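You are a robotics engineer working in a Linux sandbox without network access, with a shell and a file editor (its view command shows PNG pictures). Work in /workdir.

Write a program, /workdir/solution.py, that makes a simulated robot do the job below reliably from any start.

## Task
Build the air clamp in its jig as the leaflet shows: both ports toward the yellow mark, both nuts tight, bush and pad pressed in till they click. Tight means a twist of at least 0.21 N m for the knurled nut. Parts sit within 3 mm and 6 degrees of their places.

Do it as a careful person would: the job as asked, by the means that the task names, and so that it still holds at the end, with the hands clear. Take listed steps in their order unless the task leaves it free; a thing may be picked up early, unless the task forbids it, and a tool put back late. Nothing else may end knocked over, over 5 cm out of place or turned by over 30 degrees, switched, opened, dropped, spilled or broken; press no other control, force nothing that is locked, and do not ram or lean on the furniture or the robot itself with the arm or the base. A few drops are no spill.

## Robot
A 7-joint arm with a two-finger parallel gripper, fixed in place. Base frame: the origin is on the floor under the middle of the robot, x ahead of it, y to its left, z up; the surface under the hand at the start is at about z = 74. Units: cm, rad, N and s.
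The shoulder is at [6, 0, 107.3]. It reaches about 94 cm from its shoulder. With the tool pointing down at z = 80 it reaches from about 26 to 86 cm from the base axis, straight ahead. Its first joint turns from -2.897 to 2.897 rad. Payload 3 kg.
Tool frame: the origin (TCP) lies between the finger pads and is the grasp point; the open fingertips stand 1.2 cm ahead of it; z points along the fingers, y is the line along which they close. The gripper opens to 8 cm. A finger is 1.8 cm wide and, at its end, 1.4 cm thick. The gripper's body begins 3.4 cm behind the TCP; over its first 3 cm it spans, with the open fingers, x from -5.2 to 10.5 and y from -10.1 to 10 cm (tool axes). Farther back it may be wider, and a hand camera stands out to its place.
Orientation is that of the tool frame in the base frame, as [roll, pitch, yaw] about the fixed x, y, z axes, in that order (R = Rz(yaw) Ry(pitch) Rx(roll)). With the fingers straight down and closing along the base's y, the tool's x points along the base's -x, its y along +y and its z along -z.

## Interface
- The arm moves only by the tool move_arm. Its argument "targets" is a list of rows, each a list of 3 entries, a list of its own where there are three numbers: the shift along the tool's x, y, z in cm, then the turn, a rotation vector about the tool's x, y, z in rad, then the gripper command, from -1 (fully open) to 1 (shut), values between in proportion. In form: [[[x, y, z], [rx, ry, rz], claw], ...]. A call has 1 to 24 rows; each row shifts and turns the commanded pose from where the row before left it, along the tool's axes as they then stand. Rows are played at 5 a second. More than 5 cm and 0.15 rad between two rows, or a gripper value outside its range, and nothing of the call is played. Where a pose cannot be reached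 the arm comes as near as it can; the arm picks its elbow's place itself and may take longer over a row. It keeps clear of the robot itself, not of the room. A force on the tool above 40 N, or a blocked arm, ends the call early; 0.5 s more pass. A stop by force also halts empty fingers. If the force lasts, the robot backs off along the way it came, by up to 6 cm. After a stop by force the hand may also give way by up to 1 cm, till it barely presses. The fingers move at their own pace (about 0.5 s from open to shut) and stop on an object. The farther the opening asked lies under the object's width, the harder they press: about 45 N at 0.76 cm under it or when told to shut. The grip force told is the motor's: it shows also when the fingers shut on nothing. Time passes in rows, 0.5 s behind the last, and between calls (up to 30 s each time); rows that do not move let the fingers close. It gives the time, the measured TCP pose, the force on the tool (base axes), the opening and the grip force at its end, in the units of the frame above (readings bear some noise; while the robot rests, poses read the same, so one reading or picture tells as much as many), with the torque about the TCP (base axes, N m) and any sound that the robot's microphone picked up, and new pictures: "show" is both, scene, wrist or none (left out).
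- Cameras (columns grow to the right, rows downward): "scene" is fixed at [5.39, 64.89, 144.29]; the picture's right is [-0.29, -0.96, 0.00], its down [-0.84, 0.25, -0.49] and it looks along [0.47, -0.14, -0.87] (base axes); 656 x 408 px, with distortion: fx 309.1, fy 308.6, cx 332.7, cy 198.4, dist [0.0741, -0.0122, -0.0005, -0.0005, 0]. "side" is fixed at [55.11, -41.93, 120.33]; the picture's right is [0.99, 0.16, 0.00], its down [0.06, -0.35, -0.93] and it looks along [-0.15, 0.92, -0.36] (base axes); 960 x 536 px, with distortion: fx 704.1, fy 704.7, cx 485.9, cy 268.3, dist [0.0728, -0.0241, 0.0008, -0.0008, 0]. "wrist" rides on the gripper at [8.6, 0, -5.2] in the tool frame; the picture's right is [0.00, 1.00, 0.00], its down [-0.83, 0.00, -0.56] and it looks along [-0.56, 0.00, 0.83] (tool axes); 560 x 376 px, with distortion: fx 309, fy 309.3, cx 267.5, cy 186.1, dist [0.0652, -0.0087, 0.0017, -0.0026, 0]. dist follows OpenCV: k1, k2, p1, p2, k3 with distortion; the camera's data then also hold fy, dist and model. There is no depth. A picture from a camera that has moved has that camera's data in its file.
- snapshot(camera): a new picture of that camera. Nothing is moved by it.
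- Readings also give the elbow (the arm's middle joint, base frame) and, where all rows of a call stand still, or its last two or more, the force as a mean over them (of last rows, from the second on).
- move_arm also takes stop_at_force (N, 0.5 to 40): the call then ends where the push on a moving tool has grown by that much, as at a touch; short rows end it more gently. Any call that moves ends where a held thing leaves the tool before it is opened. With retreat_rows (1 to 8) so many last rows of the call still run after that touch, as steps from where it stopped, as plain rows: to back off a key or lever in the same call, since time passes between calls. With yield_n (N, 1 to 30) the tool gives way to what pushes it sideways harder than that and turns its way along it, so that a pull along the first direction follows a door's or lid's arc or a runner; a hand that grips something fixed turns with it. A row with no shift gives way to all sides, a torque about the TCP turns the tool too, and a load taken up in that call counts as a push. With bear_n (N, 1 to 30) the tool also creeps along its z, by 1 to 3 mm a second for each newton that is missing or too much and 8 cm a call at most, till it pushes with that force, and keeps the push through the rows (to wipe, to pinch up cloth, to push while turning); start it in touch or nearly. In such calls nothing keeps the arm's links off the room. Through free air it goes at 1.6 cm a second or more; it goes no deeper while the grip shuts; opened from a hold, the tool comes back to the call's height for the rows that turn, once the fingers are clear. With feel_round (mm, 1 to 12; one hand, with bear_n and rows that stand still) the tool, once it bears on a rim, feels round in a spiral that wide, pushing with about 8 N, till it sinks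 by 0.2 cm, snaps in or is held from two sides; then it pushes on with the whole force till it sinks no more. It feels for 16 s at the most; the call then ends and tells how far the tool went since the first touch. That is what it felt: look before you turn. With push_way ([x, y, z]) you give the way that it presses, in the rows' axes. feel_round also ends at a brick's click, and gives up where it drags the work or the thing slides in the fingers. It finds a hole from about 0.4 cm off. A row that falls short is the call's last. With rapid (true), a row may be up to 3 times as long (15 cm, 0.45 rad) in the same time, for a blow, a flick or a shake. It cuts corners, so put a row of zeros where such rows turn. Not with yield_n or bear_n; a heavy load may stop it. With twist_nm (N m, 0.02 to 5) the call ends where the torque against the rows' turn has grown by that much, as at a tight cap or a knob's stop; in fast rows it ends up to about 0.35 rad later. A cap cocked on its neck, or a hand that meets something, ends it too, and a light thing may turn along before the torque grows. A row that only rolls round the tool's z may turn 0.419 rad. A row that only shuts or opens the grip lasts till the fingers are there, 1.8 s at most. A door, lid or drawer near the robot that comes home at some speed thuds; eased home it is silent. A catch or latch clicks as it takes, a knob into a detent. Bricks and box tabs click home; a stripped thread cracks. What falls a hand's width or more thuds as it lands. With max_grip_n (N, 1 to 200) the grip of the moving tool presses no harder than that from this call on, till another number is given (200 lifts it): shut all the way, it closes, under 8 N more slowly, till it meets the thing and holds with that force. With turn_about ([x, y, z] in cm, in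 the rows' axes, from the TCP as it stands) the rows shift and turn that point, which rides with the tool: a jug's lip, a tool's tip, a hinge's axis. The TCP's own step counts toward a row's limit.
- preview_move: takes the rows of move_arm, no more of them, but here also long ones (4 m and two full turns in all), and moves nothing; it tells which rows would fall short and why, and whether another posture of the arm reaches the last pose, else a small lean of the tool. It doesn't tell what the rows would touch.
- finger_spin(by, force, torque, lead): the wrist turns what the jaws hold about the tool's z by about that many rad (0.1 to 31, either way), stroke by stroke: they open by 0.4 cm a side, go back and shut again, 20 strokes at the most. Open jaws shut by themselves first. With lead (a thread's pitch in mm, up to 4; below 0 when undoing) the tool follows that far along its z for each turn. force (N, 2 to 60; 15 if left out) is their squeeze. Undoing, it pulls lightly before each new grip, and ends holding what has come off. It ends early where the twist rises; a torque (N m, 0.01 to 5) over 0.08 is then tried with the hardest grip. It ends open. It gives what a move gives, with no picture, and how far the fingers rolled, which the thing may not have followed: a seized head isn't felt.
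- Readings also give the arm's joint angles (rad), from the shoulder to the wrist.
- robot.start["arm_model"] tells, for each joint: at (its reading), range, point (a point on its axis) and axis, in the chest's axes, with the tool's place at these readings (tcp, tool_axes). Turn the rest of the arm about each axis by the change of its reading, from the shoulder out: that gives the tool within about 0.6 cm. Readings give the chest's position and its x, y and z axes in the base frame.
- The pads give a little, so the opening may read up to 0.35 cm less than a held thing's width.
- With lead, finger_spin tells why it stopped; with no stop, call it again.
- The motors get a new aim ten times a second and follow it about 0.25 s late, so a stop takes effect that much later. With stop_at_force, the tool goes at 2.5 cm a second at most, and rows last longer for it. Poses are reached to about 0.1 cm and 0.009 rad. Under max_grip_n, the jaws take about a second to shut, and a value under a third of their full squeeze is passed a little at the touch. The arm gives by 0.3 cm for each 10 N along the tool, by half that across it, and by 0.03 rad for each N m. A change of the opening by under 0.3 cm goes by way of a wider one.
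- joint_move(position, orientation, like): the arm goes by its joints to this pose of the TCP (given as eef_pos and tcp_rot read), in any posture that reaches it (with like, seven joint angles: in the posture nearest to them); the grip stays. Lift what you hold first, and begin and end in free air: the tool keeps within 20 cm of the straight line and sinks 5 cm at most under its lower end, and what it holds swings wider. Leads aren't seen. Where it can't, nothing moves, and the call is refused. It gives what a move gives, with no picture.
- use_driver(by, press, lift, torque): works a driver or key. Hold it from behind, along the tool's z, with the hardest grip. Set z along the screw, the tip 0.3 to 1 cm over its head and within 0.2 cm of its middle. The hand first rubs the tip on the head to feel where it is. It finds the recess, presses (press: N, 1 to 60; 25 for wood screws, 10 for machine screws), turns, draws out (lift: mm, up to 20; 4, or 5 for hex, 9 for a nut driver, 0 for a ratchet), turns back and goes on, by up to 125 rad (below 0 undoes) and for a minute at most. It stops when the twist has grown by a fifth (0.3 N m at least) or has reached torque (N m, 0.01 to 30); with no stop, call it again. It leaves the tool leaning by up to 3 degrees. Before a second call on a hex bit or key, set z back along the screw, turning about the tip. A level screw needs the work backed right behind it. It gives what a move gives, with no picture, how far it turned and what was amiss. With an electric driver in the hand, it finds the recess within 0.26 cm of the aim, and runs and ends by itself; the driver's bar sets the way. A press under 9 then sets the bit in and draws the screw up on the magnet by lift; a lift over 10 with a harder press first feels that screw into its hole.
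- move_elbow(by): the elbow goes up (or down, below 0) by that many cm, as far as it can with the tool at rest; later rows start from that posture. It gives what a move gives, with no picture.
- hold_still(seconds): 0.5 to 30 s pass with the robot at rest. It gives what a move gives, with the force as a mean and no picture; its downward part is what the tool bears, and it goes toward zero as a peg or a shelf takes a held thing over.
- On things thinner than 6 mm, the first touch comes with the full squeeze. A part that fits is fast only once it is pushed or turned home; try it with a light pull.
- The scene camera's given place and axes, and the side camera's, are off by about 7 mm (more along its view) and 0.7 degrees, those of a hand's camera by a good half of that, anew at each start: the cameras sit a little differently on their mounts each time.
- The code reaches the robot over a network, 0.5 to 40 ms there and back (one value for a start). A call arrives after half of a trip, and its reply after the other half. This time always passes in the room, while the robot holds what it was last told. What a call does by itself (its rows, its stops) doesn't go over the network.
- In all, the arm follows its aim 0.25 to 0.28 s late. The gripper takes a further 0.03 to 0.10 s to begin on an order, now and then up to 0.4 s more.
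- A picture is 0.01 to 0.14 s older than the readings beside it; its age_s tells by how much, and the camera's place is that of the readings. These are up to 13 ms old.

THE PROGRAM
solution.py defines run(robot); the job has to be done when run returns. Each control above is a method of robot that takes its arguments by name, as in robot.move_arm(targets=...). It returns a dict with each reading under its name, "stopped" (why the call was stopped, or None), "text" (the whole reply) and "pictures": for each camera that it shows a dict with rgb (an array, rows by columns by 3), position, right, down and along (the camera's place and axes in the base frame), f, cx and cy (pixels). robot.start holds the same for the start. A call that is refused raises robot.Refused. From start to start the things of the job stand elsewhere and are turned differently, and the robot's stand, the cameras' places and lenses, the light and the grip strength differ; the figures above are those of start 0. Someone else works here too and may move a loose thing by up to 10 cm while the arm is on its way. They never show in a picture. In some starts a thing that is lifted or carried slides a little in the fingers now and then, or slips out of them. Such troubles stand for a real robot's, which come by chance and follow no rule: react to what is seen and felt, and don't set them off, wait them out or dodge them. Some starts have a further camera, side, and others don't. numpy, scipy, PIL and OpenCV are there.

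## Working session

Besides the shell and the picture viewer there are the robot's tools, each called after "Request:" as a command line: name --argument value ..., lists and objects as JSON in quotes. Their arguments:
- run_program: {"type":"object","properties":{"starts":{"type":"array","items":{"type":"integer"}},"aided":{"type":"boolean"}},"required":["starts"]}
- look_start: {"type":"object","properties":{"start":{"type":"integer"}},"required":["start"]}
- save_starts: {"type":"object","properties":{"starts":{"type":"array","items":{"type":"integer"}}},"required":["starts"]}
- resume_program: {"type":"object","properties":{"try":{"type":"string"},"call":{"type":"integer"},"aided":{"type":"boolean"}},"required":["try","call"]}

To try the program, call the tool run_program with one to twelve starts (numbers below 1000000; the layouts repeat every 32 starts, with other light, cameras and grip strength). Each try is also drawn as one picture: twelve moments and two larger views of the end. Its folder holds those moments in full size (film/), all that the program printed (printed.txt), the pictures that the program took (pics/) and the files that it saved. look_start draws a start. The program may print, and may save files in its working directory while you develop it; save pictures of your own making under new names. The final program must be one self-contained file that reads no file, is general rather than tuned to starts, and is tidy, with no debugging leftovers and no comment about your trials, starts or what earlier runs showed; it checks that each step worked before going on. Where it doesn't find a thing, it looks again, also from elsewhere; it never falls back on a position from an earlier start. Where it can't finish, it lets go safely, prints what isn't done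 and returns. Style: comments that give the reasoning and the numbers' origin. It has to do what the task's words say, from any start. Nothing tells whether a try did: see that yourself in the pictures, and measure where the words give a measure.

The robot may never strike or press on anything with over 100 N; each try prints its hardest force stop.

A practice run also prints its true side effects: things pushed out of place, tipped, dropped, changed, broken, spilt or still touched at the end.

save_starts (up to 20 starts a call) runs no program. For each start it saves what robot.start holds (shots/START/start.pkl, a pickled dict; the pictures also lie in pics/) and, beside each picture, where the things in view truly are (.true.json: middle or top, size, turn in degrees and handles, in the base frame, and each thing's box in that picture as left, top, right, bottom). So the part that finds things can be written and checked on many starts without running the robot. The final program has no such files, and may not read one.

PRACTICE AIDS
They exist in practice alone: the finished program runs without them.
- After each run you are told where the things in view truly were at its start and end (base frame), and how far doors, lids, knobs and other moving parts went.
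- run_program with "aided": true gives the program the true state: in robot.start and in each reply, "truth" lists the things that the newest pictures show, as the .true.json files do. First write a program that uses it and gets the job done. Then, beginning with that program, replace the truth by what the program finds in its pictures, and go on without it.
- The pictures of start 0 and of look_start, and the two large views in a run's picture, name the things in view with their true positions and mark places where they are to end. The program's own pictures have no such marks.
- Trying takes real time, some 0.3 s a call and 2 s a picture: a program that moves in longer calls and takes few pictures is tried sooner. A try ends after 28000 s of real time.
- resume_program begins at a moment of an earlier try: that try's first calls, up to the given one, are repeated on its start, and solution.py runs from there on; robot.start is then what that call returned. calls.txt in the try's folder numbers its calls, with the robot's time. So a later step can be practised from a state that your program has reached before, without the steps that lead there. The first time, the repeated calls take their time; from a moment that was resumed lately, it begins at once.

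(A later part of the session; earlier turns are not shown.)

View /workdir/tmp/o.png

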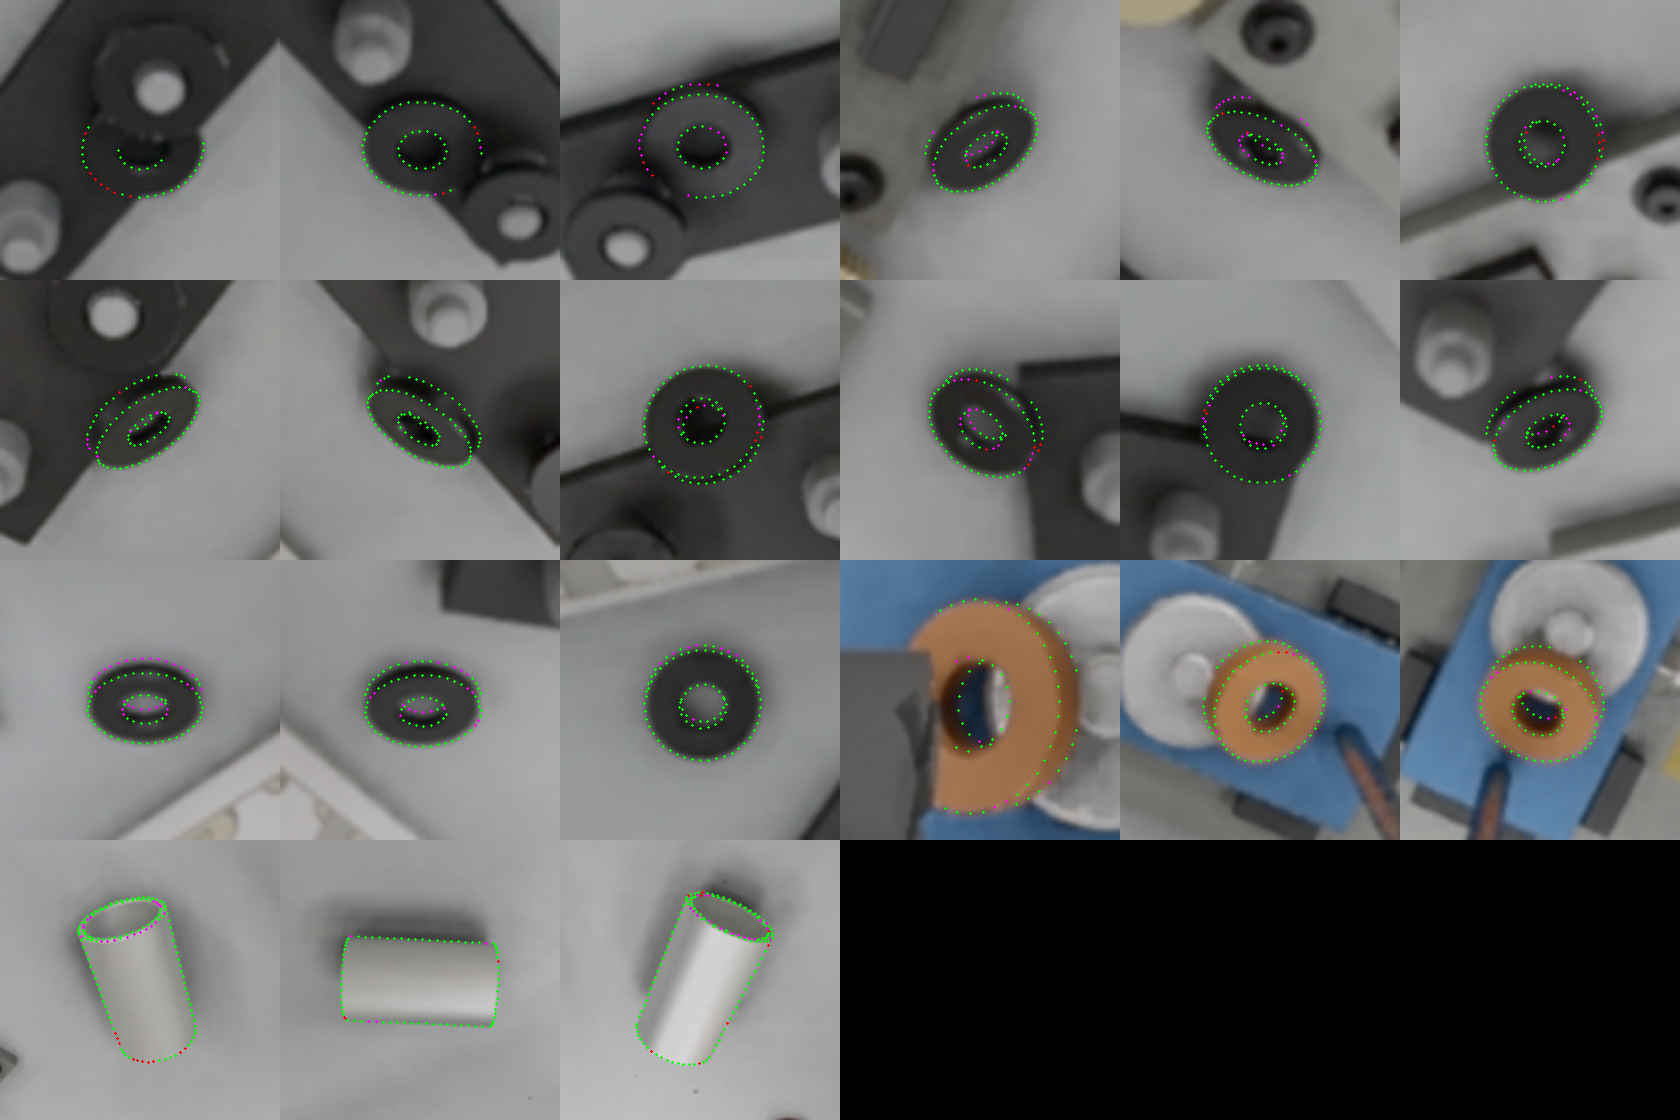

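```bash
cd /workdir; ls; ls src tmp runs; cat mk.sh; wc -l src/*
```

```text
mk.sh
pics
runs
shots
solution.py
src
start0
tmp
runs:
003_start0
004_start0
005_start0
006_start0
007_start32
007_start33
007_start34
007_start35
007_start36
007_start37
007_start38
007_start39
007_start40
007_start41
007_start42
007_start43
008_start32
008_start35
009_start32
009_start35
010_start32
010_start35
011_start32
011_start35
012_start32
012_start35
013_start32
014_start44
014_start45
014_start46
014_start47
015_start44
015_start45
015_start46
015_start47
016_start48
017_start49
017_start50
017_start51
018_start52
018_start53
019_start54
019_start55
020_start54
020_start56
021_start57
021_start58
021_start59
021_start60
021_start61
021_start62
021_start63
022_start35
022_start47
022_start51
022_start53
023_start48
023_start49
023_start52
023_start58
024_start41
024_start44
024_start48
024_start49
024_start52
024_start58
025_start35
025_start41
026_start64
026_start65
026_start66
026_start68
026_start69
026_start70
026_start71
026_start72
027_start65

src:
a_geometry.py
b_vision.py
c_arm.py
d_room.py
e_plan.py
f_job.py
g_build.py
z_dev.py

tmp:
_cat.py
a.png
a.txt
b.png
b.txt
ba.py
c.png
chk.sh
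common.py
dev_survey.py
dr.sh
e1.py
e2.py
e3.py
e30.py
e31.py
e32.py
e4.py
e5.py
e6.py
e7.py
e8.py
e9.py
ed.py
final.py
fk.py
found32.pkl
found33.pkl
found34.pkl
found35.pkl
found36.pkl
found37.pkl
found38.pkl
found39.pkl
found40.pkl
found41.pkl
found42.pkl
found43.pkl
g.png
h1.py
he.npy
k1.py
leaf.png
lg.sh
m1.py
m10.py
m2.py
m3.py
m4.py
m5.py
m6.py
m7.py
m8.py
m9.py
nut.sh
o.png
post.npy
resume.py
sc0.png
sc1.png
show.py
src_v015
src_v022
src_v026
t1.py
t10.py
t11.py
t2.py
t20.py
t21.py
t22.py
t23.py
t3.py
t30.py
t31.py
t32.py
t33.py
t34.py
t4.py
t5.py
t6.py
t7.py
t8.py
t9.py
truth.py
vis.py
w1.py
w2.py
w3.py
w4.py
w4_57.txt
w4_58.txt
w4_59.txt
w4_60.txt
w4_61.txt
w4_62.txt
w4_63.txt
w5.py
x1.py
x2.py
x3.py
x4.py
x5.py
x6.py
#!/bin/sh
# mk.sh [python line for the dev part]
cd /workdir && cat src/[a-g]_*.py > tmp/final.py && cat tmp/final.py src/z_dev.py | python3 -c "
import sys; print(sys.stdin.read().replace('#DEV#', sys.argv[1] if len(sys.argv) > 1 else ''), end='')" "$@" > solution.py && python3 -c "import solution" && python3 -m pyflakes tmp/final.py 2>/dev/null; true
   333 src/a_geometry.py
   488 src/b_vision.py
   191 src/c_arm.py
   132 src/d_room.py
   134 src/e_plan.py
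   440 src/f_job.py
   301 src/g_build.py
   177 src/z_dev.py
  2196 total
```

```bash
cd /workdir; cat src/a_geometry.py src/b_vision.py
```

```text
"""Builds the air clamp in its jig, in the leaflet's order.

Everything is located with the wrist camera, by fitting the parts' outlines to its pictures. The
camera's mounting error is first calibrated on the jig. Each part is looked at before it is
gripped, measured again in the fingers, lowered by feel and checked once it is let go.
Units: cm, rad, N. Part sizes were measured in calibrated close-ups of the parts.
"""
import re
from contextlib import suppress
from functools import cached_property, partial
from itertools import islice, product

import cv2
import numpy as np
from scipy.spatial.transform import Rotation

UP = np.array([0.0, 0.0, 1.0])
BENCH_Z = 74.0                               # given; refined by the calibration
SHOULDER = np.array([6.0, 0.0, 107.3])       # given
TIP, PAD_HALF, PALM = 1.2, 0.9, 3.4          # given: fingertips ahead, half a finger, body behind


class Trouble(Exception):
    """The job cannot go on."""


class Mishap(Trouble):
    """A step went wrong in a way that a fresh look and another try may mend."""


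# ------------------------------------------------------------------------------------ geometry

def rotation(vector):
    return Rotation.from_rotvec(vector).as_matrix()


def turn_z(angle):
    c, s = np.cos(angle), np.sin(angle)
    return np.array([[c, -s, 0.0], [s, c, 0.0], [0.0, 0.0, 1.0]])


def wrap(angle):
    return (angle + np.pi) % (2 * np.pi) - np.pi


def polar(angle, radius=1.0):
    return np.array([radius * np.cos(angle), radius * np.sin(angle), 0.0])


def unit(vectors):
    return vectors / np.linalg.norm(vectors, axis=-1, keepdims=True)


def bearing(point):
    """Direction of a point as seen from the shoulder."""
    return np.arctan2(point[1] - SHOULDER[1], point[0] - SHOULDER[0])


def apart(a, b):
    """Horizontal distance."""
    return float(np.hypot(a[0] - b[0], a[1] - b[1]))


class Pose:
    """A rigid transform: place p and axes R (as columns)."""

    def __init__(self, p=(0.0, 0.0, 0.0), R=np.eye(3)):
        self.p, self.R = np.array(p, float), np.array(R, float)

    def __matmul__(self, other):
        return Pose(self.apply(other.p), self.R @ other.R)

    def inverse(self):
        return Pose(-self.p @ self.R, self.R.T)

    def apply(self, points):
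        return np.asarray(points, float) @ self.R.T + self.p

    def local(self, points):
        return (np.asarray(points, float) - self.p) @ self.R

    def shifted(self, by):
        return Pose(self.p + by, self.R)

    def nudged(self, twist):
        """Shifted by twist[:3] and turned about its own origin by twist[3:], in the outer axes."""
        return Pose(self.p + twist[:3], rotation(twist[3:]) @ self.R)

    @property
    def yaw(self):
        return np.arctan2(self.R[1, 0], self.R[0, 0])

    @property
    def tilt(self):
        return np.arccos(np.clip(self.R[2, 2], -1.0, 1.0))


def standing(x, y, z, yaw=0.0):
    return Pose((x, y, z), turn_z(yaw))


def tool_axes(heading, lean=0.0):
    """Fingers down with the camera looking toward `heading`; `lean` tips them that way too."""
    return turn_z(heading) @ rotation([0.0, -lean, 0.0]) @ np.diag([-1.0, 1.0, -1.0])


def heading_of(R):
    return np.arctan2(-R[0, 1], R[1, 1])


# -------------------------------------------------------------------------------------- shapes

class Shape:
    """A rigid thing made of upright tubes and boxes, with the edges that a picture shows of it.

    tubes: (x, y, bore radius, radius, z0, z1, chamfer); boxes: (x0, x1, y0, y1, z0, z1).
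    dark_boxes show their outline only; of blank_boxes no edge is used. marks are further lines.
    """

    def __init__(self, tubes=(), boxes=(), dark_boxes=(), blank_boxes=(), bores=(), marks=(),
                 spacing=0.25):
        self.tubes = np.array(tubes, float).reshape(-1, 7)
        self.boxes = np.array([*boxes, *dark_boxes, *blank_boxes], float).reshape(-1, 6)
        self.spacing = spacing
        curves = [self._line(a, b) for a, b in marks]
        curves += [self._circle(*bore) for bore in bores]
        self._rims = [(*self._circle(x, y, z, r), facing, end, chamfer)
                      for x, y, bore, radius, z0, z1, chamfer in self.tubes
                      for z, end in ((z0, -1), (z1, 1)) for r, facing in ((radius, 1), (bore, -1)) if r]
        for box in boxes:
            curves += [self._line(a, b) for a, b, _, _ in self._box_edges(box)]
        self._fixed = curves
        self._dark = [(self._line(a, b), a, n, m)
                      for box in dark_boxes for a, b, n, m in self._box_edges(box)]
        corners = [(x + s * r, y + s * r, z) for x, y, _, r, z0, z1, _ in self.tubes
                   for s, z in ((-1, z0), (1, z1))]
        corners += [tuple(box[k::2]) for box in self.boxes for k in (0, 1)]
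        corners += [end for mark in marks for end in mark]
        self.low, self.high = np.min(corners, axis=0), np.max(corners, axis=0)
        self.middle = (self.low + self.high) / 2
        self.reach = np.linalg.norm(self.high - self.low) / 2

    def _line(self, a, b):
        a, b = np.array(a, float), np.array(b, float)
        length = np.linalg.norm(b - a)
        count = max(2, int(length / (1.6 * self.spacing)))
        share = (np.arange(count)[:, None] + 1.0) / (count + 1)
        return a + share * (b - a), np.tile((b - a) / length, (count, 1))

    def _circle(self, x, y, z, radius):
        count = int(np.clip(2 * np.pi * radius / self.spacing, 14, 44))
        a = np.linspace(0, 2 * np.pi, count, endpoint=False)
        return (np.c_[x + radius * np.cos(a), y + radius * np.sin(a), np.full(count, z)],
                np.c_[-np.sin(a), np.cos(a), np.zeros(count)])

    @staticmethod
    def _box_edges(box):
        """Each edge of some length, with the normals of the two faces that meet in it."""
        span, axes = np.reshape(box, (3, 2)).astype(float), np.eye(3)
        for k in range(3):
            if span[k, 1] - span[k, 0] < 0.95:
                continue
            i, j = (k + 1) % 3, (k + 2) % 3
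            for u in (0, 1):
                for v in (0, 1):
                    base = axes[i] * span[i, u] + axes[j] * span[j, v]
                    yield (base + axes[k] * span[k, 0], base + axes[k] * span[k, 1],
                           axes[i] * (2 * u - 1), axes[j] * (2 * v - 1))

    def edges(self, eye):
        """Points and tangents of the edges that `eye` sees, all in the shape's own axes."""
        curves = list(self._fixed)
        curves += [line for line, a, n, m in self._dark if ((eye - a) @ n) * ((eye - a) @ m) < 0]
        for corner, tangents, facing, end, chamfer in self._rims:
            # A chamfered rim has two edges. It shows at the one that is its outline, else between them.
            wall = facing * np.cross(tangents, UP)
            to_wall, to_end = ((eye - corner) * wall).sum(1), (eye - corner)[:, 2] * end
            to_chamfer = to_wall + to_end
            share = np.where(to_chamfer * to_end < 0, 1.0, np.where(to_chamfer * to_wall < 0, 0.0, 0.5))[:, None]
            shown = (to_wall > 0) | (to_end > 0)
            curves.append(((corner - chamfer * (share * wall + (1 - share) * end * UP))[shown], tangents[shown]))
        for x, y, _, radius, z0, z1, chamfer in self.tubes:
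            distance = np.hypot(eye[0] - x, eye[1] - y)
            if z1 - z0 > 0.85 and distance > 1.5 * radius:
                toward, off = np.arctan2(eye[1] - y, eye[0] - x), np.arccos(radius / distance)
                for side in (-1, 1):
                    foot = np.array([x, y, 0.0]) + polar(toward + side * off, radius)
                    curves.append(self._line(foot + UP * (z0 + chamfer), foot + UP * (z1 - chamfer)))
        points, tangents = (np.vstack(c) for c in zip(*curves))
        shown = ~self.hides(points, eye, own=True)
        return points[shown], tangents[shown]

    @cached_property
    def spheres(self):
        """The surface as spheres (x, y, z, radius), for keeping the hand clear of it."""
        def spaced(a, b, step=0.6):
            return np.linspace(a, b, int((b - a) / step) + 2)

        found = []
        for x, y, _, radius, z0, z1, _ in self.tubes:
            if radius < 0.7:
                found += [(x, y, z, radius) for z in spaced(z0, z1 - radius / 2, 0.4)]
            else:
                found += [(x + radius * np.cos(a), y + radius * np.sin(a), z, 0.0)
                          for a in spaced(0, 2 * np.pi, 0.6 / radius)[1:] for z in spaced(z0, z1, 1.0)]
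                found.append((x, y, z1, 0.0))
        for x0, x1, y0, y1, z0, z1 in self.boxes:
            found += [(x, y, z1, 0.0) for x in spaced(x0, x1, 0.9) for y in spaced(y0, y1, 0.9)]
        return np.array(found)

    def laid(self, place, R):
        """The pose, turned by R, with its middle over `place` and its lowest point at that height."""
        return Pose([*(place - R @ self.middle)[:2], place[2] + self.depth(R)], R)

    def depth(self, R):
        """How far it reaches below its origin when it is turned by R."""
        corners = [rim[0] for rim in self._rims] + [list(product(*box.reshape(3, 2))) for box in self.boxes]
        return -(np.vstack(corners) @ R[2]).min()

    def hides(self, points, eye, own=False):
        """Which points have this shape between them and the eye.

        For its own edges the shape is taken a little thinner, for other things a little thicker,
        so that no edge is looked for right beside the outline of something in front.
        """
        ray = eye - points
        ray = np.where(np.abs(ray) < 1e-9, 1e-9, ray)
        hidden = np.zeros(len(points), bool)
        for x, y, bore, radius, z0, z1, chamfer in self.tubes:
            grow = -(0.02 + chamfer) if own else 0.12
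            ends = (np.array([[z0 - min(grow, 0)], [z1 + grow]]) - points[:, 2]) / ray[:, 2]
            t0, t1 = np.clip(ends.min(0), 0, 1), np.clip(ends.max(0), 0, 1)
            start, flat = points[:, :2] - (x, y), ray[:, :2]
            nearest = np.clip(-(start * flat).sum(1) / (flat * flat).sum(1), t0, t1)
            r = [np.hypot(*(start + t[:, None] * flat).T) for t in (nearest, t0, t1)]
            hit = (t1 > t0) & (r[0] < radius + grow)
            hidden |= hit & (np.maximum(r[1], r[2]) > bore - grow) if bore else hit
        for box in self.boxes:
            grow = -0.02 if own else 0.12
            a, b = (box[0::2] - grow - points) / ray, (box[1::2] + grow - points) / ray
            hidden |= np.maximum(np.minimum(a, b).max(1), 0) < np.minimum(np.maximum(a, b).min(1), 1)
        return hidden


def outline(x0, x1, y0, y1, z):
    corners = [(x0, y0, z), (x1, y0, z), (x1, y1, z), (x0, y1, z)]
    return [(corners[k], corners[k - 1]) for k in range(4)]


def mirrored(x0, x1, *rest):
    return [(x0, x1, *rest), (-x1, -x0, *rest)]


# A part's origin is the middle of its underside. The ports, and the jig's yellow mark, lie at -y.
TIE = 4.4                                    # tie rods either side of the axis
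PLATE = 1.0                                  # thickness of the jig's plate
SHAPES = {
    "jig": Shape(
        dark_boxes=mirrored(5.6, 6.6, -1.8, 1.8, PLATE, 1.7) + mirrored(2.8, 5.2, 2.6, 3.6, PLATE, 1.7)
        + mirrored(2.8, 5.2, -3.6, -2.6, PLATE, 1.7),
        blank_boxes=[(-9.15, 9.15, -5.75, 4.75, 0, PLATE)],
        marks=outline(-3.0, 3.0, -5.73, -4.2, PLATE) + outline(-9.14, 9.14, -5.74, 4.74, PLATE)),
    "rear block": Shape(
        boxes=[(-5.48, 5.48, -2.48, 2.48, 0, 1.97)], blank_boxes=[(-0.7, 0.7, -4.2, -2.5, 0.4, 1.8)],
        tubes=[(0, 0, 0, 1.95, 1.97, 2.55, 0.12), (0, 0, 0, 0.52, 2.55, 3.2, 0.1),
               (TIE, 0, 0, 0.38, 1.97, 13.2, 0.12), (-TIE, 0, 0, 0.38, 1.97, 13.2, 0.12)]),
    "front block": Shape(
        boxes=[(-5.48, 5.48, -2.48, 2.48, 0, 2.58)], blank_boxes=[(-0.7, 0.7, -4.2, -2.5, 0.8, 2.3)],
        bores=[(0, 0, 2.58, 1.01), (TIE, 0, 2.58, 0.56), (-TIE, 0, 2.58, 0.56)]),
    "ring": Shape(tubes=[(0, 0, 0.62, 1.5, 0, 0.8, 0.08)], spacing=0.2),
    "barrel": Shape(tubes=[(0, 0, 2.06, 2.33, 0, 8.0, 0.05)]),
    "piston": Shape(tubes=[(0, 0, 0, 1.95, 0, 1.55, 0.08), (0, 0, 0, 0.58, 1.55, 12.6, 0.16)]),
    "spacer": Shape(tubes=[(0, 0, 0.61, 1.2, 0, 2.0, 0.04)], spacing=0.2),
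    "bush": Shape(tubes=[(0, 0, 0, 0.9, 0, 1.4, 0.1), (0, 0, 0.61, 1.32, 1.4, 2.3, 0.08)],
                  bores=[(0, 0, 0, 0.61)], spacing=0.2),
    "washer": Shape(tubes=[(0, 0, 0.44, 1.15, 0, 0.4, 0.04)], spacing=0.15),
    "nut": Shape(tubes=[(0, 0, 0, 0.72, 0, 0.9, 0.1), (0, 0, 0.41, 1.48, 0.9, 1.8, 0.08)],
                 bores=[(0, 0, 0, 0.41)], spacing=0.2),
    "pad": Shape(tubes=[(0, 0, 0, 1.3, 0, 2.0, 0.14)], bores=[(0, 0, 0, 0.62)], spacing=0.2),
    "holder": Shape(
        dark_boxes=[(-4.18, 4.18, -1.78, 1.78, 0, 0.78)], blank_boxes=mirrored(1.75, 2.65, -0.45, 0.45, 0.78, 2.3),
        bores=[(2.2, 0, 2.33, 0.38), (-2.2, 0, 2.33, 0.38)]),
}
# The tilts at which a round part can come to rest: one for each side of its profile's convex hull.
FLAT, OVER = np.pi / 2, np.pi
RESTS = {"ring": (0, FLAT), "barrel": (0, FLAT), "piston": (0, 1.69), "spacer": (0, FLAT), "washer": (0,),
         "bush": (0, 1.28, FLAT, OVER), "nut": (0, 0.7, FLAT, OVER), "pad": (0, FLAT, OVER)}
ASKEW = 0.15                                 # from this tilt on a part counts as fallen
# The level faces that a dropped part may land on: half length, half width, height.
FACES = {"jig": (9.15, 5.25, PLATE), "rear block": (5.5, 2.5, 1.97), "front block": (5.5, 2.5, 2.58),
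         "barrel": (2.9, 2.9, 8.0), "holder": (4.2, 1.8, 0.78)}


def finger_boxes(opening):
    """Both fingers in the tool's axes: the given tip, and the thicker shank behind it."""
    w = opening / 2
    boxes = [(-PAD_HALF, PAD_HALF, w, w + 1.45, -0.7, TIP), (-1.05, 1.05, w + 0.1, w + 2.0, -1.6, -0.7),
             (-1.05, 1.05, w + 0.1, w + 2.65, -PALM, -1.6)]
    return boxes + [(x0, x1, -y1, -y0, z0, z1) for x0, x1, y0, y1, z0, z1 in boxes]


class Part:
    """A thing of the job. Its pose is in the base frame, or in the tool's while it is held."""

    def __init__(self, kind, pose, peg=None):
        self.kind, self.shape, self.pose = kind, SHAPES[kind], pose
        self.held = False
        self.fitted = False                  # built into the clamp
        self.peg = peg                       # for a washer on the holder: its place along it

    def world(self, tool):
        return tool @ self.pose if self.held else self.pose

    @property
    def top(self):
        return self.pose.p[2] + self.shape.high[2]

    @property
    def floor(self):
        return self.pose.p[2] - self.shape.depth(self.pose.R)

    @property
    def middle(self):
        return self.pose.apply(self.shape.middle)

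    @property
    def azimuth(self):
        """The way that its axis points when it lies."""
        return np.arctan2(self.pose.R[1, 2], self.pose.R[0, 2])

    def spheres(self, pose=None):
        spheres = self.shape.spheres
        return np.c_[(pose or self.pose).apply(spheres[:, :3]), spheres[:, 3]]
< truncated lines 334-527 >
... np.flatnonzero(spread), np.zeros(len(spread))
    for radius in radii:
        blocks, offsets, weights = [], [], []
        for k, part in enumerate(parts):
            for view in views:
                match = Match(part, view, others, radius, search)
                if match.count < 6:
                    continue
                block = np.zeros((match.count, len(spread)))
                # A held part moves along its own axes and turns about the TCP; any other in the base's axes.
                frame = (part.world(view.tool).R, view.tool.p) if part.held else (np.eye(3), part.pose.p)
                block[:, 6 * k:6 * k + 6] = match.jacobian(*frame)
                block[:, -6:] = -match.jacobian(view.tool.R, view.camera.p)
                blocks.append(block[:, free])
                offsets.append(match.offset)
                weights.append(match.weight)
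        if not blocks:
            return
        J, offset, weight = np.vstack(blocks), np.concatenate(offsets), np.concatenate(weights)
        # Neighbouring edge points share their errors, so each counts as if it were 1.5 px unsure.
        prior, step = (1.5 / spread[free]) ** 2, np.zeros(len(free))
        for scale in (radius + 2 * search, radius + search / 2, radius / 2, radius / 3, radius / 3):
            w = weight / (1 + ((offset - J @ step) / scale) ** 2) ** 2
            step = np.linalg.solve(J.T @ (J * w[:, None]) + np.diag(prior),
                                   J.T @ (w * offset) - prior * moved[free])
        twists = np.zeros(len(spread))
        twists[free] = step
        moved, search = moved + twists, 0
        for k, part in enumerate(parts):
            twist = twists[6 * k:6 * k + 6]
            if part.held:
                part.pose = Pose().nudged((twist.reshape(2, 3) @ part.pose.R.T).ravel()) @ part.pose
            else:
                part.pose = part.pose.nudged(twist)
        views[0].mount.pose = views[0].mount.pose.nudged(twists[-6:])


def tally(part, views, others=()):
    """Outline points that the pictures bear out, those looked for, and the share of it that is in view."""
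    hits = count = seen = 0
    for view in views:
        # One pixel may be off, or at close range the 0.7 mm that the outlines are good to.
        slack = np.clip(0.07 * view.focal[0] / np.linalg.norm(part.world(view.tool).p - view.camera.p), 1.0, 2.0)
        match = Match(part, view, others, slack + 1.0)
        if match.count:
            hits += (match.found & (np.abs(match.offset) < slack)).sum()
            count += match.count
            seen = max(seen, match.share)
    return hits, count, seen


def support(part, views, others=()):
    """Share of the part's visible outline that the pictures bear out, and how much of it is in view."""
    hits, count, seen = tally(part, views, others)
    return hits / max(count, 1), seen


class Plan:
    """A square grid on the bench."""

    def __init__(self, middle, half, cell):
        self.cell, self.corner, self.size = cell, np.array(middle[:2], float) - half, int(2 * half / cell)
        self.xy = self.corner + cell * np.stack(np.meshgrid(*[np.arange(self.size)] * 2), -1)

    def cells(self, points):
        """Rows and columns of the points; those outside go to the border."""
        index = np.clip(np.rint((points[..., :2] - self.corner) / self.cell), 0, self.size - 1).astype(int)
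        return index[..., 1], index[..., 0]

    def at(self, z, stride=1):
        xy = self.xy[::stride, ::stride]
        return np.dstack([xy, np.full(xy.shape[:2], z)])

    def peaks(self, votes, views, z, blur):
        """The places with the most votes for each view that shows them, best first: (votes, x, y)."""
        cover = 0.7 + sum(view.inside(view.project(self.at(z, 8)), 0).astype(np.float32) for view in views)
        votes[[0, -1]] = votes[:, [0, -1]] = 0
        score = cv2.GaussianBlur(votes, (0, 0), blur / self.cell) / cv2.resize(cover, votes.shape)
        rows, columns = np.nonzero((score > 0) & (score == cv2.dilate(score, np.ones((9, 9), np.uint8))))
        return sorted(zip(score[rows, columns], *self.xy[rows, columns].T), reverse=True)


def colours(image):
    """Masks of the job's colours in a white-balanced picture, by ratios that shading leaves alone."""
    r, g, b = np.moveaxis(image + 0.02, -1, 0)
    return {
        "blue": (b > 1.45 * r) & (b > 1.08 * g),
        "red": (r > 2.1 * g) & (g < 1.45 * b),
        "orange": (r > 1.45 * g) & (g > 1.45 * b),
        "yellow": (r < 1.45 * g) & (r > 0.95 * g) & (g > 1.28 * b),
        "black": np.maximum(np.maximum(r, g), b) < 0.36,
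    }


def find_jig(view, bench_z):
    """The jig, if this view shows it: a yellow strip of the mark's size with the fences beside it."""
    best, best_score = None, 0.5
    for middle, length, width, angle in view.patches("yellow", bench_z + PLATE, 5):
        if not (4.5 < length < 7.5 and 0.9 < width < 2.6):
            continue
        for yaw in (angle + side + off for side in (0, np.pi) for off in (-0.07, 0, 0.07)):
            jig = Part("jig", standing(*(middle + polar(yaw + np.pi / 2, 4.96)[:2]), bench_z, yaw))
            fit([jig], [view], freedom=(1, 1, 0.7, 0, 0, 0.2), radii=(4, 4, 3, 2, 1.5))
            score, seen = support(jig, [view])
            if score > best_score and seen > 0.6:
                best, best_score = jig, score
    return best


def rim_candidates(kind, views, plan, bench_z, count):
    """Places where the views agree on circles like this part's level rims (a Hough vote)."""
    _, _, bore, radius, _, top, chamfer = SHAPES[kind].tubes[0 if kind == "piston" else -1]
    rims = [radius - chamfer / 2] + [bore + chamfer / 2] * bool(bore)
    votes = np.zeros((plan.size, plan.size), np.float32)
    for view in views:
        places, normals, lengths = view.edges_on(bench_z + top)
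        for r in rims:
            for side in (-1, 1):
                np.add.at(votes, plan.cells(places + side * r * normals), lengths / r)
    return [Part(kind, standing(x, y, bench_z)) for _, x, y in plan.peaks(votes, views, bench_z + top, 0.16)[:count]]


def patch_candidates(kind, views, bench_z):
    """Patches of the colour and about the size of a block or of the washers' holder."""
    x0, x1, y0, y1, _, top = SHAPES[kind].boxes[0]
    tried = []
    for view in views:
        for gap in (3, 11):                          # the wider one bridges a tie rod in front
            for middle, length, width, angle in view.patches(TINT[kind], bench_z + top, gap):
                sized = -0.9 < length - (x1 - x0) < 2.5 and -0.9 < width - (y1 - y0) < 2.5
                if sized and all(apart(middle, other) > 0.5 for other in tried):
                    tried.append(middle)
                    yield Part(kind, standing(*middle, bench_z, angle))


TINT = {"rear block": "blue", "front block": "blue", "holder": "black", "ring": "orange", "pad": "red",
        "washer": "black", "nut": "yellow", "bush": "yellow", "spacer": None, "barrel": None, "piston": None}


def top_colours(part, views, others=()):
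    """White-balanced colours of the part's top face, from all views that show it."""
    if len(part.shape.boxes):
        x0, x1, y0, y1, _, z = part.shape.boxes[0]
        spots = np.array([(x * x1, y * y1, z) for x in (-0.85, -0.55, 0.55, 0.85) for y in (-0.75, 0.75)])
    else:
        _, _, bore, radius, _, z, _ = part.shape.tubes[0 if part.kind == "piston" else -1]
        spots = np.array([polar(a, (max(bore, 0.5) + radius) / 2) + UP * z for a in np.arange(12) * np.pi / 6])
    found = [np.zeros((0, 3))]
    for view in views:
        points = part.world(view.tool).apply(spots)
        shown = view.clear(points, view.screens(part, others))
        if shown.any():
            found.append(view.sample(view.project(points[shown])))
    return np.vstack(found)


def tinted(part, views, others=()):
    """Whether the part has its kind's colour; glare may whiten metal in some of the views."""
    spots = top_colours(part, views, others)
    if not len(spots):
        return False
    shares = {name: mask.mean() for name, mask in colours(spots).items()}
    if TINT[part.kind]:
        return shares[TINT[part.kind]] > 0.3
    return sum(shares.values()) < 0.25


def port_evidence(block, views, others=()):
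    """Above 0 if the port's blue collar shows at the block's -y, below 0 if it shows opposite."""
    middle = block.shape.boxes[0, 5] / 2 + 0.1
    collar = np.array([[(0.55 * np.cos(a), y, middle + 0.55 * np.sin(a)) for y in np.linspace(3.85, 4.3, 5)]
                       for a in np.linspace(0.6, np.pi - 0.6, 7)])
    evidence = 0.0
    for side in (-1, 1):
        levels = []
        for view in views:
            pose, eye = block.world(view.tool), view.camera.p
            points = pose.apply(collar * (1, side, 1))
            # Where the block lies before or behind the spot, its own blue would be taken for a collar.
            beyond = pose.local(points[:, 0] + 0.2 * (points[:, 0] - eye))
            body = Shape(blank_boxes=block.shape.boxes[:1] + (-0.2, 0.2) * 3)
            shown = view.clear(points[:, 2], view.screens(block, others))
            shown &= ~body.hides(beyond, pose.local(eye))
            if shown.sum() > 2:
                r, _, b = np.moveaxis(view.sample(view.project(points[shown])), -1, 0)
                levels.append(((b - r) / (b + r + 0.1)).max(1).mean())
        evidence -= side * (np.median(levels) - 0.06 if levels else 0.0)
    return evidence


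def covered(shoulder, views):
    """Whether a black washer hides a peg's steel shoulder, which shows about half as bright as the bench."""
    levels = [1.0]
    for view in views:
        toward = np.arctan2(*(view.camera.p - shoulder)[1::-1])
        points = shoulder + [polar(toward + side, 0.5) for side in np.linspace(-1.2, 1.2, 7)]
        if view.clear(points).all():
            levels.append(np.median(view.sample(view.project(points))))
    return min(levels) < 0.24                        # glare may brighten a washer in some of the views


def find_parts(kinds, views, plan, bench_z, known, least=0.55):
    """One part for each entry of `kinds`, as far as the views show them; best borne out first."""
    scored = []
    for kind in set(kinds):
        if len(SHAPES[kind].boxes):
            candidates = patch_candidates(kind, views, bench_z)
        else:
            candidates = rim_candidates(kind, views, plan, bench_z, 8)
        for part in candidates:
            near = [view for view in views if view.inside(view.project(part.pose.p), -20)]
            if any(overlap(part, other) for other in known) or not tinted(part, near, known):
                continue
            fit([part], near, known, search=8 if len(part.shape.boxes) else 0)
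            score, seen = support(part, near, known)
            if score > least and seen > 0.6 and tinted(part, near, known):
                scored.append((score, part))
    found, wanted = [], list(kinds)
    for _, part in sorted(scored, key=lambda entry: -entry[0]):
        if part.kind in wanted and not any(overlap(part, other) for other in [*known, *found]):
            wanted.remove(part.kind)
            found.append(part)
            if part.kind.endswith("block") and port_evidence(part, views, [*known, *found]) < 0:
                part.pose = part.pose @ standing(0, 0, 0, np.pi)
    return found


def overlap(a, b):
    """Whether either part's middle lies within the other's footprint."""
    def within(part, point):
        return (np.abs(part.pose.local(point) - part.shape.middle) < (part.shape.high - part.shape.low) / 2)[:2].all()
    return not (a.held or b.held) and (within(a, b.pose.p) or within(b, a.pose.p))


def stray_places(kind, views, plan, floors, known):
    """Places on the level floors where edges gather that no known part explains, the likeliest first."""
    shape, found = SHAPES[kind], []
    for floor, allowed in floors:
        z = floor + min(shape.high[0], shape.high[2])            # about the height of its outline, however it lies
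        votes = np.zeros((plan.size, plan.size), np.float32)
        for view in views:
            pixels, _, weights = view.edge_pixels
            if TINT[kind]:
                tint = cv2.dilate(colours(view.image)[TINT[kind]].astype(np.uint8), np.ones((5, 5), np.uint8))
                weights = weights * tint[pixels[:, 1].astype(int), pixels[:, 0].astype(int)]
            points = view.onto(pixels, z)
            stray = view.clear(view.onto(pixels, floor + 0.15), known) & allowed(points)
            lengths = weights * np.linalg.norm(points - view.camera.p, axis=1)
            np.add.at(votes, plan.cells(points[stray]), lengths[stray])
        found += [(*peak, floor) for peak in plan.peaks(votes, views, z, 0.5 * shape.reach)[:9]]
    return [np.array(peak[1:]) for peak in sorted(found, reverse=True)]


def resting(kind, place, tilt, azimuth):
    return Part(kind, SHAPES[kind].laid(place, turn_z(azimuth) @ rotation([0.0, tilt, 0.0])))


def tilted_guesses(kind, places, tilts):
    """The part at each place and tilt; turned in steps that move its ends by about 8 mm."""
    count = int(8 * SHAPES[kind].reach)
    return [resting(kind, place, tilt, 2 * np.pi * k / count)
            for place in places for tilt in tilts for k in range(1 if tilt in (0, OVER) else count)]


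def best_guess(guesses, views, known, freedom):
    """Fits the guesses; returns the best and the share of its outline that the close views bear out.

    Points borne out count for it and the others against it: by their share alone, a guess that
    leaves out a bore which is plain to see would do as well as the right one.
    """
    def merit(part):
        hits, count, _ = tally(part, views, known)
        return 2 * hits - count

    for part in guesses:
        fit([part], views, known, (2, 2, 0, 0, 0, 0.3), search=int(6 + 3 * part.shape.reach), radii=(4, 3))
    guesses = sorted(guesses, key=merit)[-8:]
    for part in guesses * 2:
        fit([part], views, known, freedom, search=3)
    best = max((part for part in guesses if tinted(part, views, known)), key=merit, default=None)
    score, seen = support(best, views, known) if best else (0.0, 0.0)
    return best, score * (seen > 0.55)


def recognise(guess, places, views, known):
    """The round part near a guess or at one of the places: at rest on its floor, or else propped on something."""
    kind = guess.kind
    part, score = best_guess([guess] + tilted_guesses(kind, places, RESTS[kind]), views, known, ON_BENCH)
    if score < 0.8:
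        tilts = np.arange(0.5, max(*RESTS[kind], FLAT), 0.55)
        guesses = tilted_guesses(kind, places, tilts) + ([Part(kind, part.pose)] if part else [])
        propped, better = best_guess(guesses, views, known, (0.5, 0.5, 0.5, 0.3, 0.3, 0.3))
        if better > max(score + 0.1, 0.65):          # with more freedom it has to fit plainly better
            return propped
    return part if score > 0.55 else None
```

```bash
cd /workdir; sed -n 1,200p src/b_vision.py
```

```text
# -------------------------------------------------------------------------------------- vision

FAINT_EDGE = 0.035        # contrast per pixel (bench = 1) that stands clear of grain and soft shadows
CLEAR_EDGE = 0.12         # from this contrast on an edge counts in full


class Mount:
    """Where the wrist camera sits on the tool; shared by all views, so calibrating updates them."""

    def __init__(self, reading):
        picture = reading["pictures"]["wrist"]
        axes = np.c_[picture["right"], picture["down"], picture["along"]]
        camera = Pose(picture["position"], Rotation.from_matrix(axes).as_matrix())
        self.pose = tool_pose(reading).inverse() @ camera


def tool_pose(reading):
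    return Pose(reading["eef_pos"], Rotation.from_euler("xyz", reading["tcp_rot"]).as_matrix())


class View:
    """One wrist picture with the tool's pose at that moment."""

    def __init__(self, reading, mount, held=None):
        picture = reading["pictures"]["wrist"]
        self.mount, self.tool = mount, tool_pose(reading)
        self.carried = [Part(held.kind, held.world(self.tool))] if held else []
        self.fingers = Shape(blank_boxes=finger_boxes(reading["opening"]))
        self.focal = np.array([picture["f"], picture["fy"]])
        self.centre = np.array([picture["cx"], picture["cy"]])
        self.distortion = picture["dist"]
        image = cv2.GaussianBlur(picture["rgb"].astype(np.float32), (0, 0), 0.6)
        # Most of the brighter pixels show the grey bench: they set white balance and exposure.
        sample = image[::4, ::4].reshape(-1, 3)
        level = sample.sum(1)
        bench = np.median(sample[level >= np.percentile(level, 55)], axis=0)
        self.image = image / bench.astype(np.float32)
        self.size = np.array(image.shape[1::-1])
        # The colour structure tensor: squared contrast per pixel across any direction.
        gx, gy = (cv2.Sobel(self.image, -1, *order) / 8 for order in ((1, 0), (0, 1)))
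        self.tensor = np.dstack([(gx * gx).sum(2), (gx * gy).sum(2), (gy * gy).sum(2)])

    @property
    def camera(self):
        return self.tool @ self.mount.pose

    def project(self, points):
        """Pixels of base-frame points; what lies behind or far beside the camera goes off-picture."""
        q = self.camera.local(points)
        depth = np.maximum(q[..., 2], 1e-3)
        x, y = np.clip(q[..., 0] / depth, -1.6, 1.6), np.clip(q[..., 1] / depth, -1.6, 1.6)
        k1, k2, p1, p2, _ = self.distortion
        r2 = x * x + y * y
        radial = 1 + k1 * r2 + k2 * r2 * r2
        bent = np.stack([x * radial + 2 * p1 * x * y + p2 * (r2 + 2 * x * x),
                         y * radial + 2 * p2 * x * y + p1 * (r2 + 2 * y * y)], -1)
        return bent * self.focal + self.centre

    def onto(self, pixels, z):
        """Where the rays through these pixels meet the level plane at height z."""
        camera = self.camera
        ideal = cv2.undistortPoints(((pixels - self.centre) / self.focal)[:, None], np.eye(3),
                                    np.array(self.distortion))[:, 0]
        rays = np.c_[ideal, np.ones(len(ideal))] @ camera.R.T
        return camera.p + rays * ((z - camera.p[2]) / np.minimum(rays[:, 2], -0.05))[:, None]

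    @cached_property
    def edge_pixels(self):
        """The picture's edges: pixels, directions along them and weights."""
        xx, xy, yy = np.moveaxis(self.tensor, -1, 0)
        angle = 0.5 * np.arctan2(2 * xy, xx - yy)
        contrast = np.sqrt((xx + yy + np.hypot(xx - yy, 2 * xy)) / 2)
        dx, dy = ((1000 * contrast * f(angle)).astype(np.int16) for f in (np.cos, np.sin))
        v, u = np.nonzero(cv2.Canny(dx, dy, 1000 * FAINT_EDGE, 1500 * FAINT_EDGE, L2gradient=True))
        along = np.c_[-np.sin(angle[v, u]), np.cos(angle[v, u])]
        return np.c_[u, v].astype(float), along, np.minimum(contrast[v, u] / CLEAR_EDGE, 1.0)

    def edges_on(self, z):
        """The edges as if they lay at height z: places, unit normals and weighted lengths."""
        pixels, along, weight = self.edge_pixels
        places = self.onto(pixels, z)[:, :2]
        steps = self.onto(pixels + along, z)[:, :2] - places
        length = np.linalg.norm(steps, axis=1)
        near = length < 0.35                         # farther off, a pixel is too coarse to tell
        return places[near], (steps[:, ::-1] * (-1, 1) / length[:, None])[near], (weight * length)[near]

    def patches(self, colour, z, gap):
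        """Middle, length, width and direction of each patch of a colour, laid at height z."""
        kernel = cv2.getStructuringElement(cv2.MORPH_ELLIPSE, (gap, gap))
        mask = cv2.morphologyEx(colours(self.image)[colour].astype(np.uint8), cv2.MORPH_CLOSE, kernel)
        for contour in cv2.findContours(mask, cv2.RETR_EXTERNAL, cv2.CHAIN_APPROX_NONE)[0]:
            if len(contour) > 12:
                outline = self.onto(contour[:, 0].astype(float), z)[:, :2].astype(np.float32)
                middle, (a, b), angle = cv2.minAreaRect(outline)
                yield np.array(middle), max(a, b), min(a, b), np.radians(angle) + (a < b) * np.pi / 2

    def best_shift(self, pixels, normals, reach):
        """The shift, of up to `reach` pixels, that puts most of an outline on edges."""
        steps = np.arange(-reach, reach + 1)
        shifts = np.stack(np.meshgrid(steps, steps), -1).reshape(-1, 2)
        at = np.clip(np.rint(pixels).astype(int) + shifts[:, None], 0, self.size - 1)
        nx, ny = normals.T
        across = (self.tensor[at[..., 1], at[..., 0]] * np.c_[nx * nx, 2 * nx * ny, ny * ny]).sum(2)
        merit = np.tanh(np.sqrt(np.abs(across)) / CLEAR_EDGE).mean(1)
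        return shifts[np.argmax(merit - 0.04 * (shifts ** 2).sum(1) / reach ** 2)]

    def inside(self, pixels, margin=4):
        return ((pixels > margin) & (pixels < self.size - 1 - margin)).all(-1)

    def screens(self, part, others):
        """What may hide the part: the others, and whatever else the hand held at the time."""
        return [other for other in others if other is not part and not other.held] + self.carried * (not part.held)

    def clear(self, points, others=()):
        """Which points are in the picture and hidden neither by the fingers nor by other parts."""
        eye = self.camera.p
        shown = self.inside(self.project(points))
        if not shown.any():
            return shown
        shown &= ~self.fingers.hides(self.tool.local(points), self.tool.local(eye))
        rays = points - eye
        rays /= np.linalg.norm(rays, axis=1)[:, None]
        for other in others:
            pose = other.world(self.tool)
            middle = pose.apply(other.shape.middle) - eye
            if (middle @ middle - (rays @ middle) ** 2).min() < (other.shape.reach + 0.3) ** 2:
                shown &= ~other.shape.hides(pose.local(points), pose.local(eye))
        return shown

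    def sample(self, pixels, mode=cv2.INTER_LINEAR):
        grid = np.asarray(pixels, np.float32).reshape(len(pixels), -1, 2)
        values = cv2.remap(self.image, grid[..., 0], grid[..., 1], mode, borderMode=cv2.BORDER_REPLICATE)
        return values.reshape(*np.shape(pixels)[:-1], 3)

    def edge_offsets(self, pixels, normals, radius):
        """Distance along each normal to the likeliest edge within `radius` pixels, and its contrast."""
        step = 0.5
        t = np.arange(-radius - 1.0, radius + 1.01, step)
        line = pixels[:, None] + t[None, :, None] * normals[:, None]
        profile = self.sample(line, cv2.INTER_CUBIC)
        slope, t = np.linalg.norm(profile[:, 2:] - profile[:, :-2], axis=2), t[1:-1]
        peak = (slope[:, 1:-1] >= slope[:, :-2]) & (slope[:, 1:-1] > slope[:, 2:])
        merit = np.sqrt(slope[:, 1:-1]) * peak * np.exp(-0.8 * (t[1:-1] / radius) ** 2)
        rows, k = np.arange(len(pixels)), merit.argmax(1) + 1
        a, b, c = slope[rows, k - 1], slope[rows, k], slope[rows, k + 1]
        offset = t[k] + step * np.clip(0.5 * (a - c) / (a - 2 * b + c - 1e-9), -1, 1)
        return offset, b * peak[rows, k - 1]


ON_BENCH = (1.0, 1.0, 0, 0, 0, 0.2)          # how free a fit is in x, y, z and the turns about them


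class Match:
    """A part's visible edge points in one view, and how far the picture's edges lie from them."""

    def __init__(self, part, view, others, radius, search=0):
        pose, camera = part.world(view.tool), view.camera
        points, tangents = part.shape.edges(pose.local(camera.p))
        points, tangents = pose.apply(points), tangents @ pose.R.T
        shown = view.clear(points, view.screens(part, others))
        self.share = shown.mean() if len(shown) else 0.0
        self.count = int(shown.sum())
        self.points = points[shown]
        if not self.count:
            return
        self.pixels = view.project(self.points)
        along = view.project(self.points + 0.01 * tangents[shown]) - self.pixels
        normals = along[:, ::-1] * (-1, 1) / (np.linalg.norm(along, axis=1)[:, None] + 1e-12)
        shift = view.best_shift(self.pixels, normals, search) if search else np.zeros(2)
        self.offset, contrast = view.edge_offsets(self.pixels + shift, normals, radius)
        self.offset += normals @ shift
        self.found = contrast > FAINT_EDGE
        self.weight = self.found * np.minimum(contrast / CLEAR_EDGE, 1.0)
        # Pixels moved along the normal for each cm that a point moves in the base frame.
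        q = camera.local(self.points)
        flat = normals * view.focal / q[:, 2:]
        self.gradient = np.c_[flat, -(flat * q[:, :2]).sum(1) / q[:, 2]] @ camera.R.T

    def jacobian(self, frame, origin):
        """Pixels per unit of a twist about `origin`, given in the axes `frame`."""
        return np.c_[self.gradient @ frame, np.cross(self.points - origin, self.gradient) @ frame]


def fit(parts, views, others=(), freedom=ON_BENCH, search=6, radii=(3, 3, 2, 1.5, 1.5), mount_freedom=None):
    """Moves the parts until their outlines lie on the pictures' edges (robust Gauss-Newton).

    `freedom` is the spread expected about the first guess; 0 holds that coordinate. In the first
    round each outline is sought as a whole within `search` pixels, so that it cannot settle on a
    neighbouring edge. With `mount_freedom` the camera's mount is fitted along with the parts.
    """
    spread = np.concatenate([freedom] * len(parts) + [mount_freedom or (0,) * 6]).astype(float)
    free, moved = np.flatnonzero(spread), np.zeros(len(spread))
    for radius in radii:
        blocks, offsets, weights = [], [], []
        for k, part in enumerate(parts):
            for view in views:
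                match = Match(part, view, others, radius, search)
                if match.count < 6:
```

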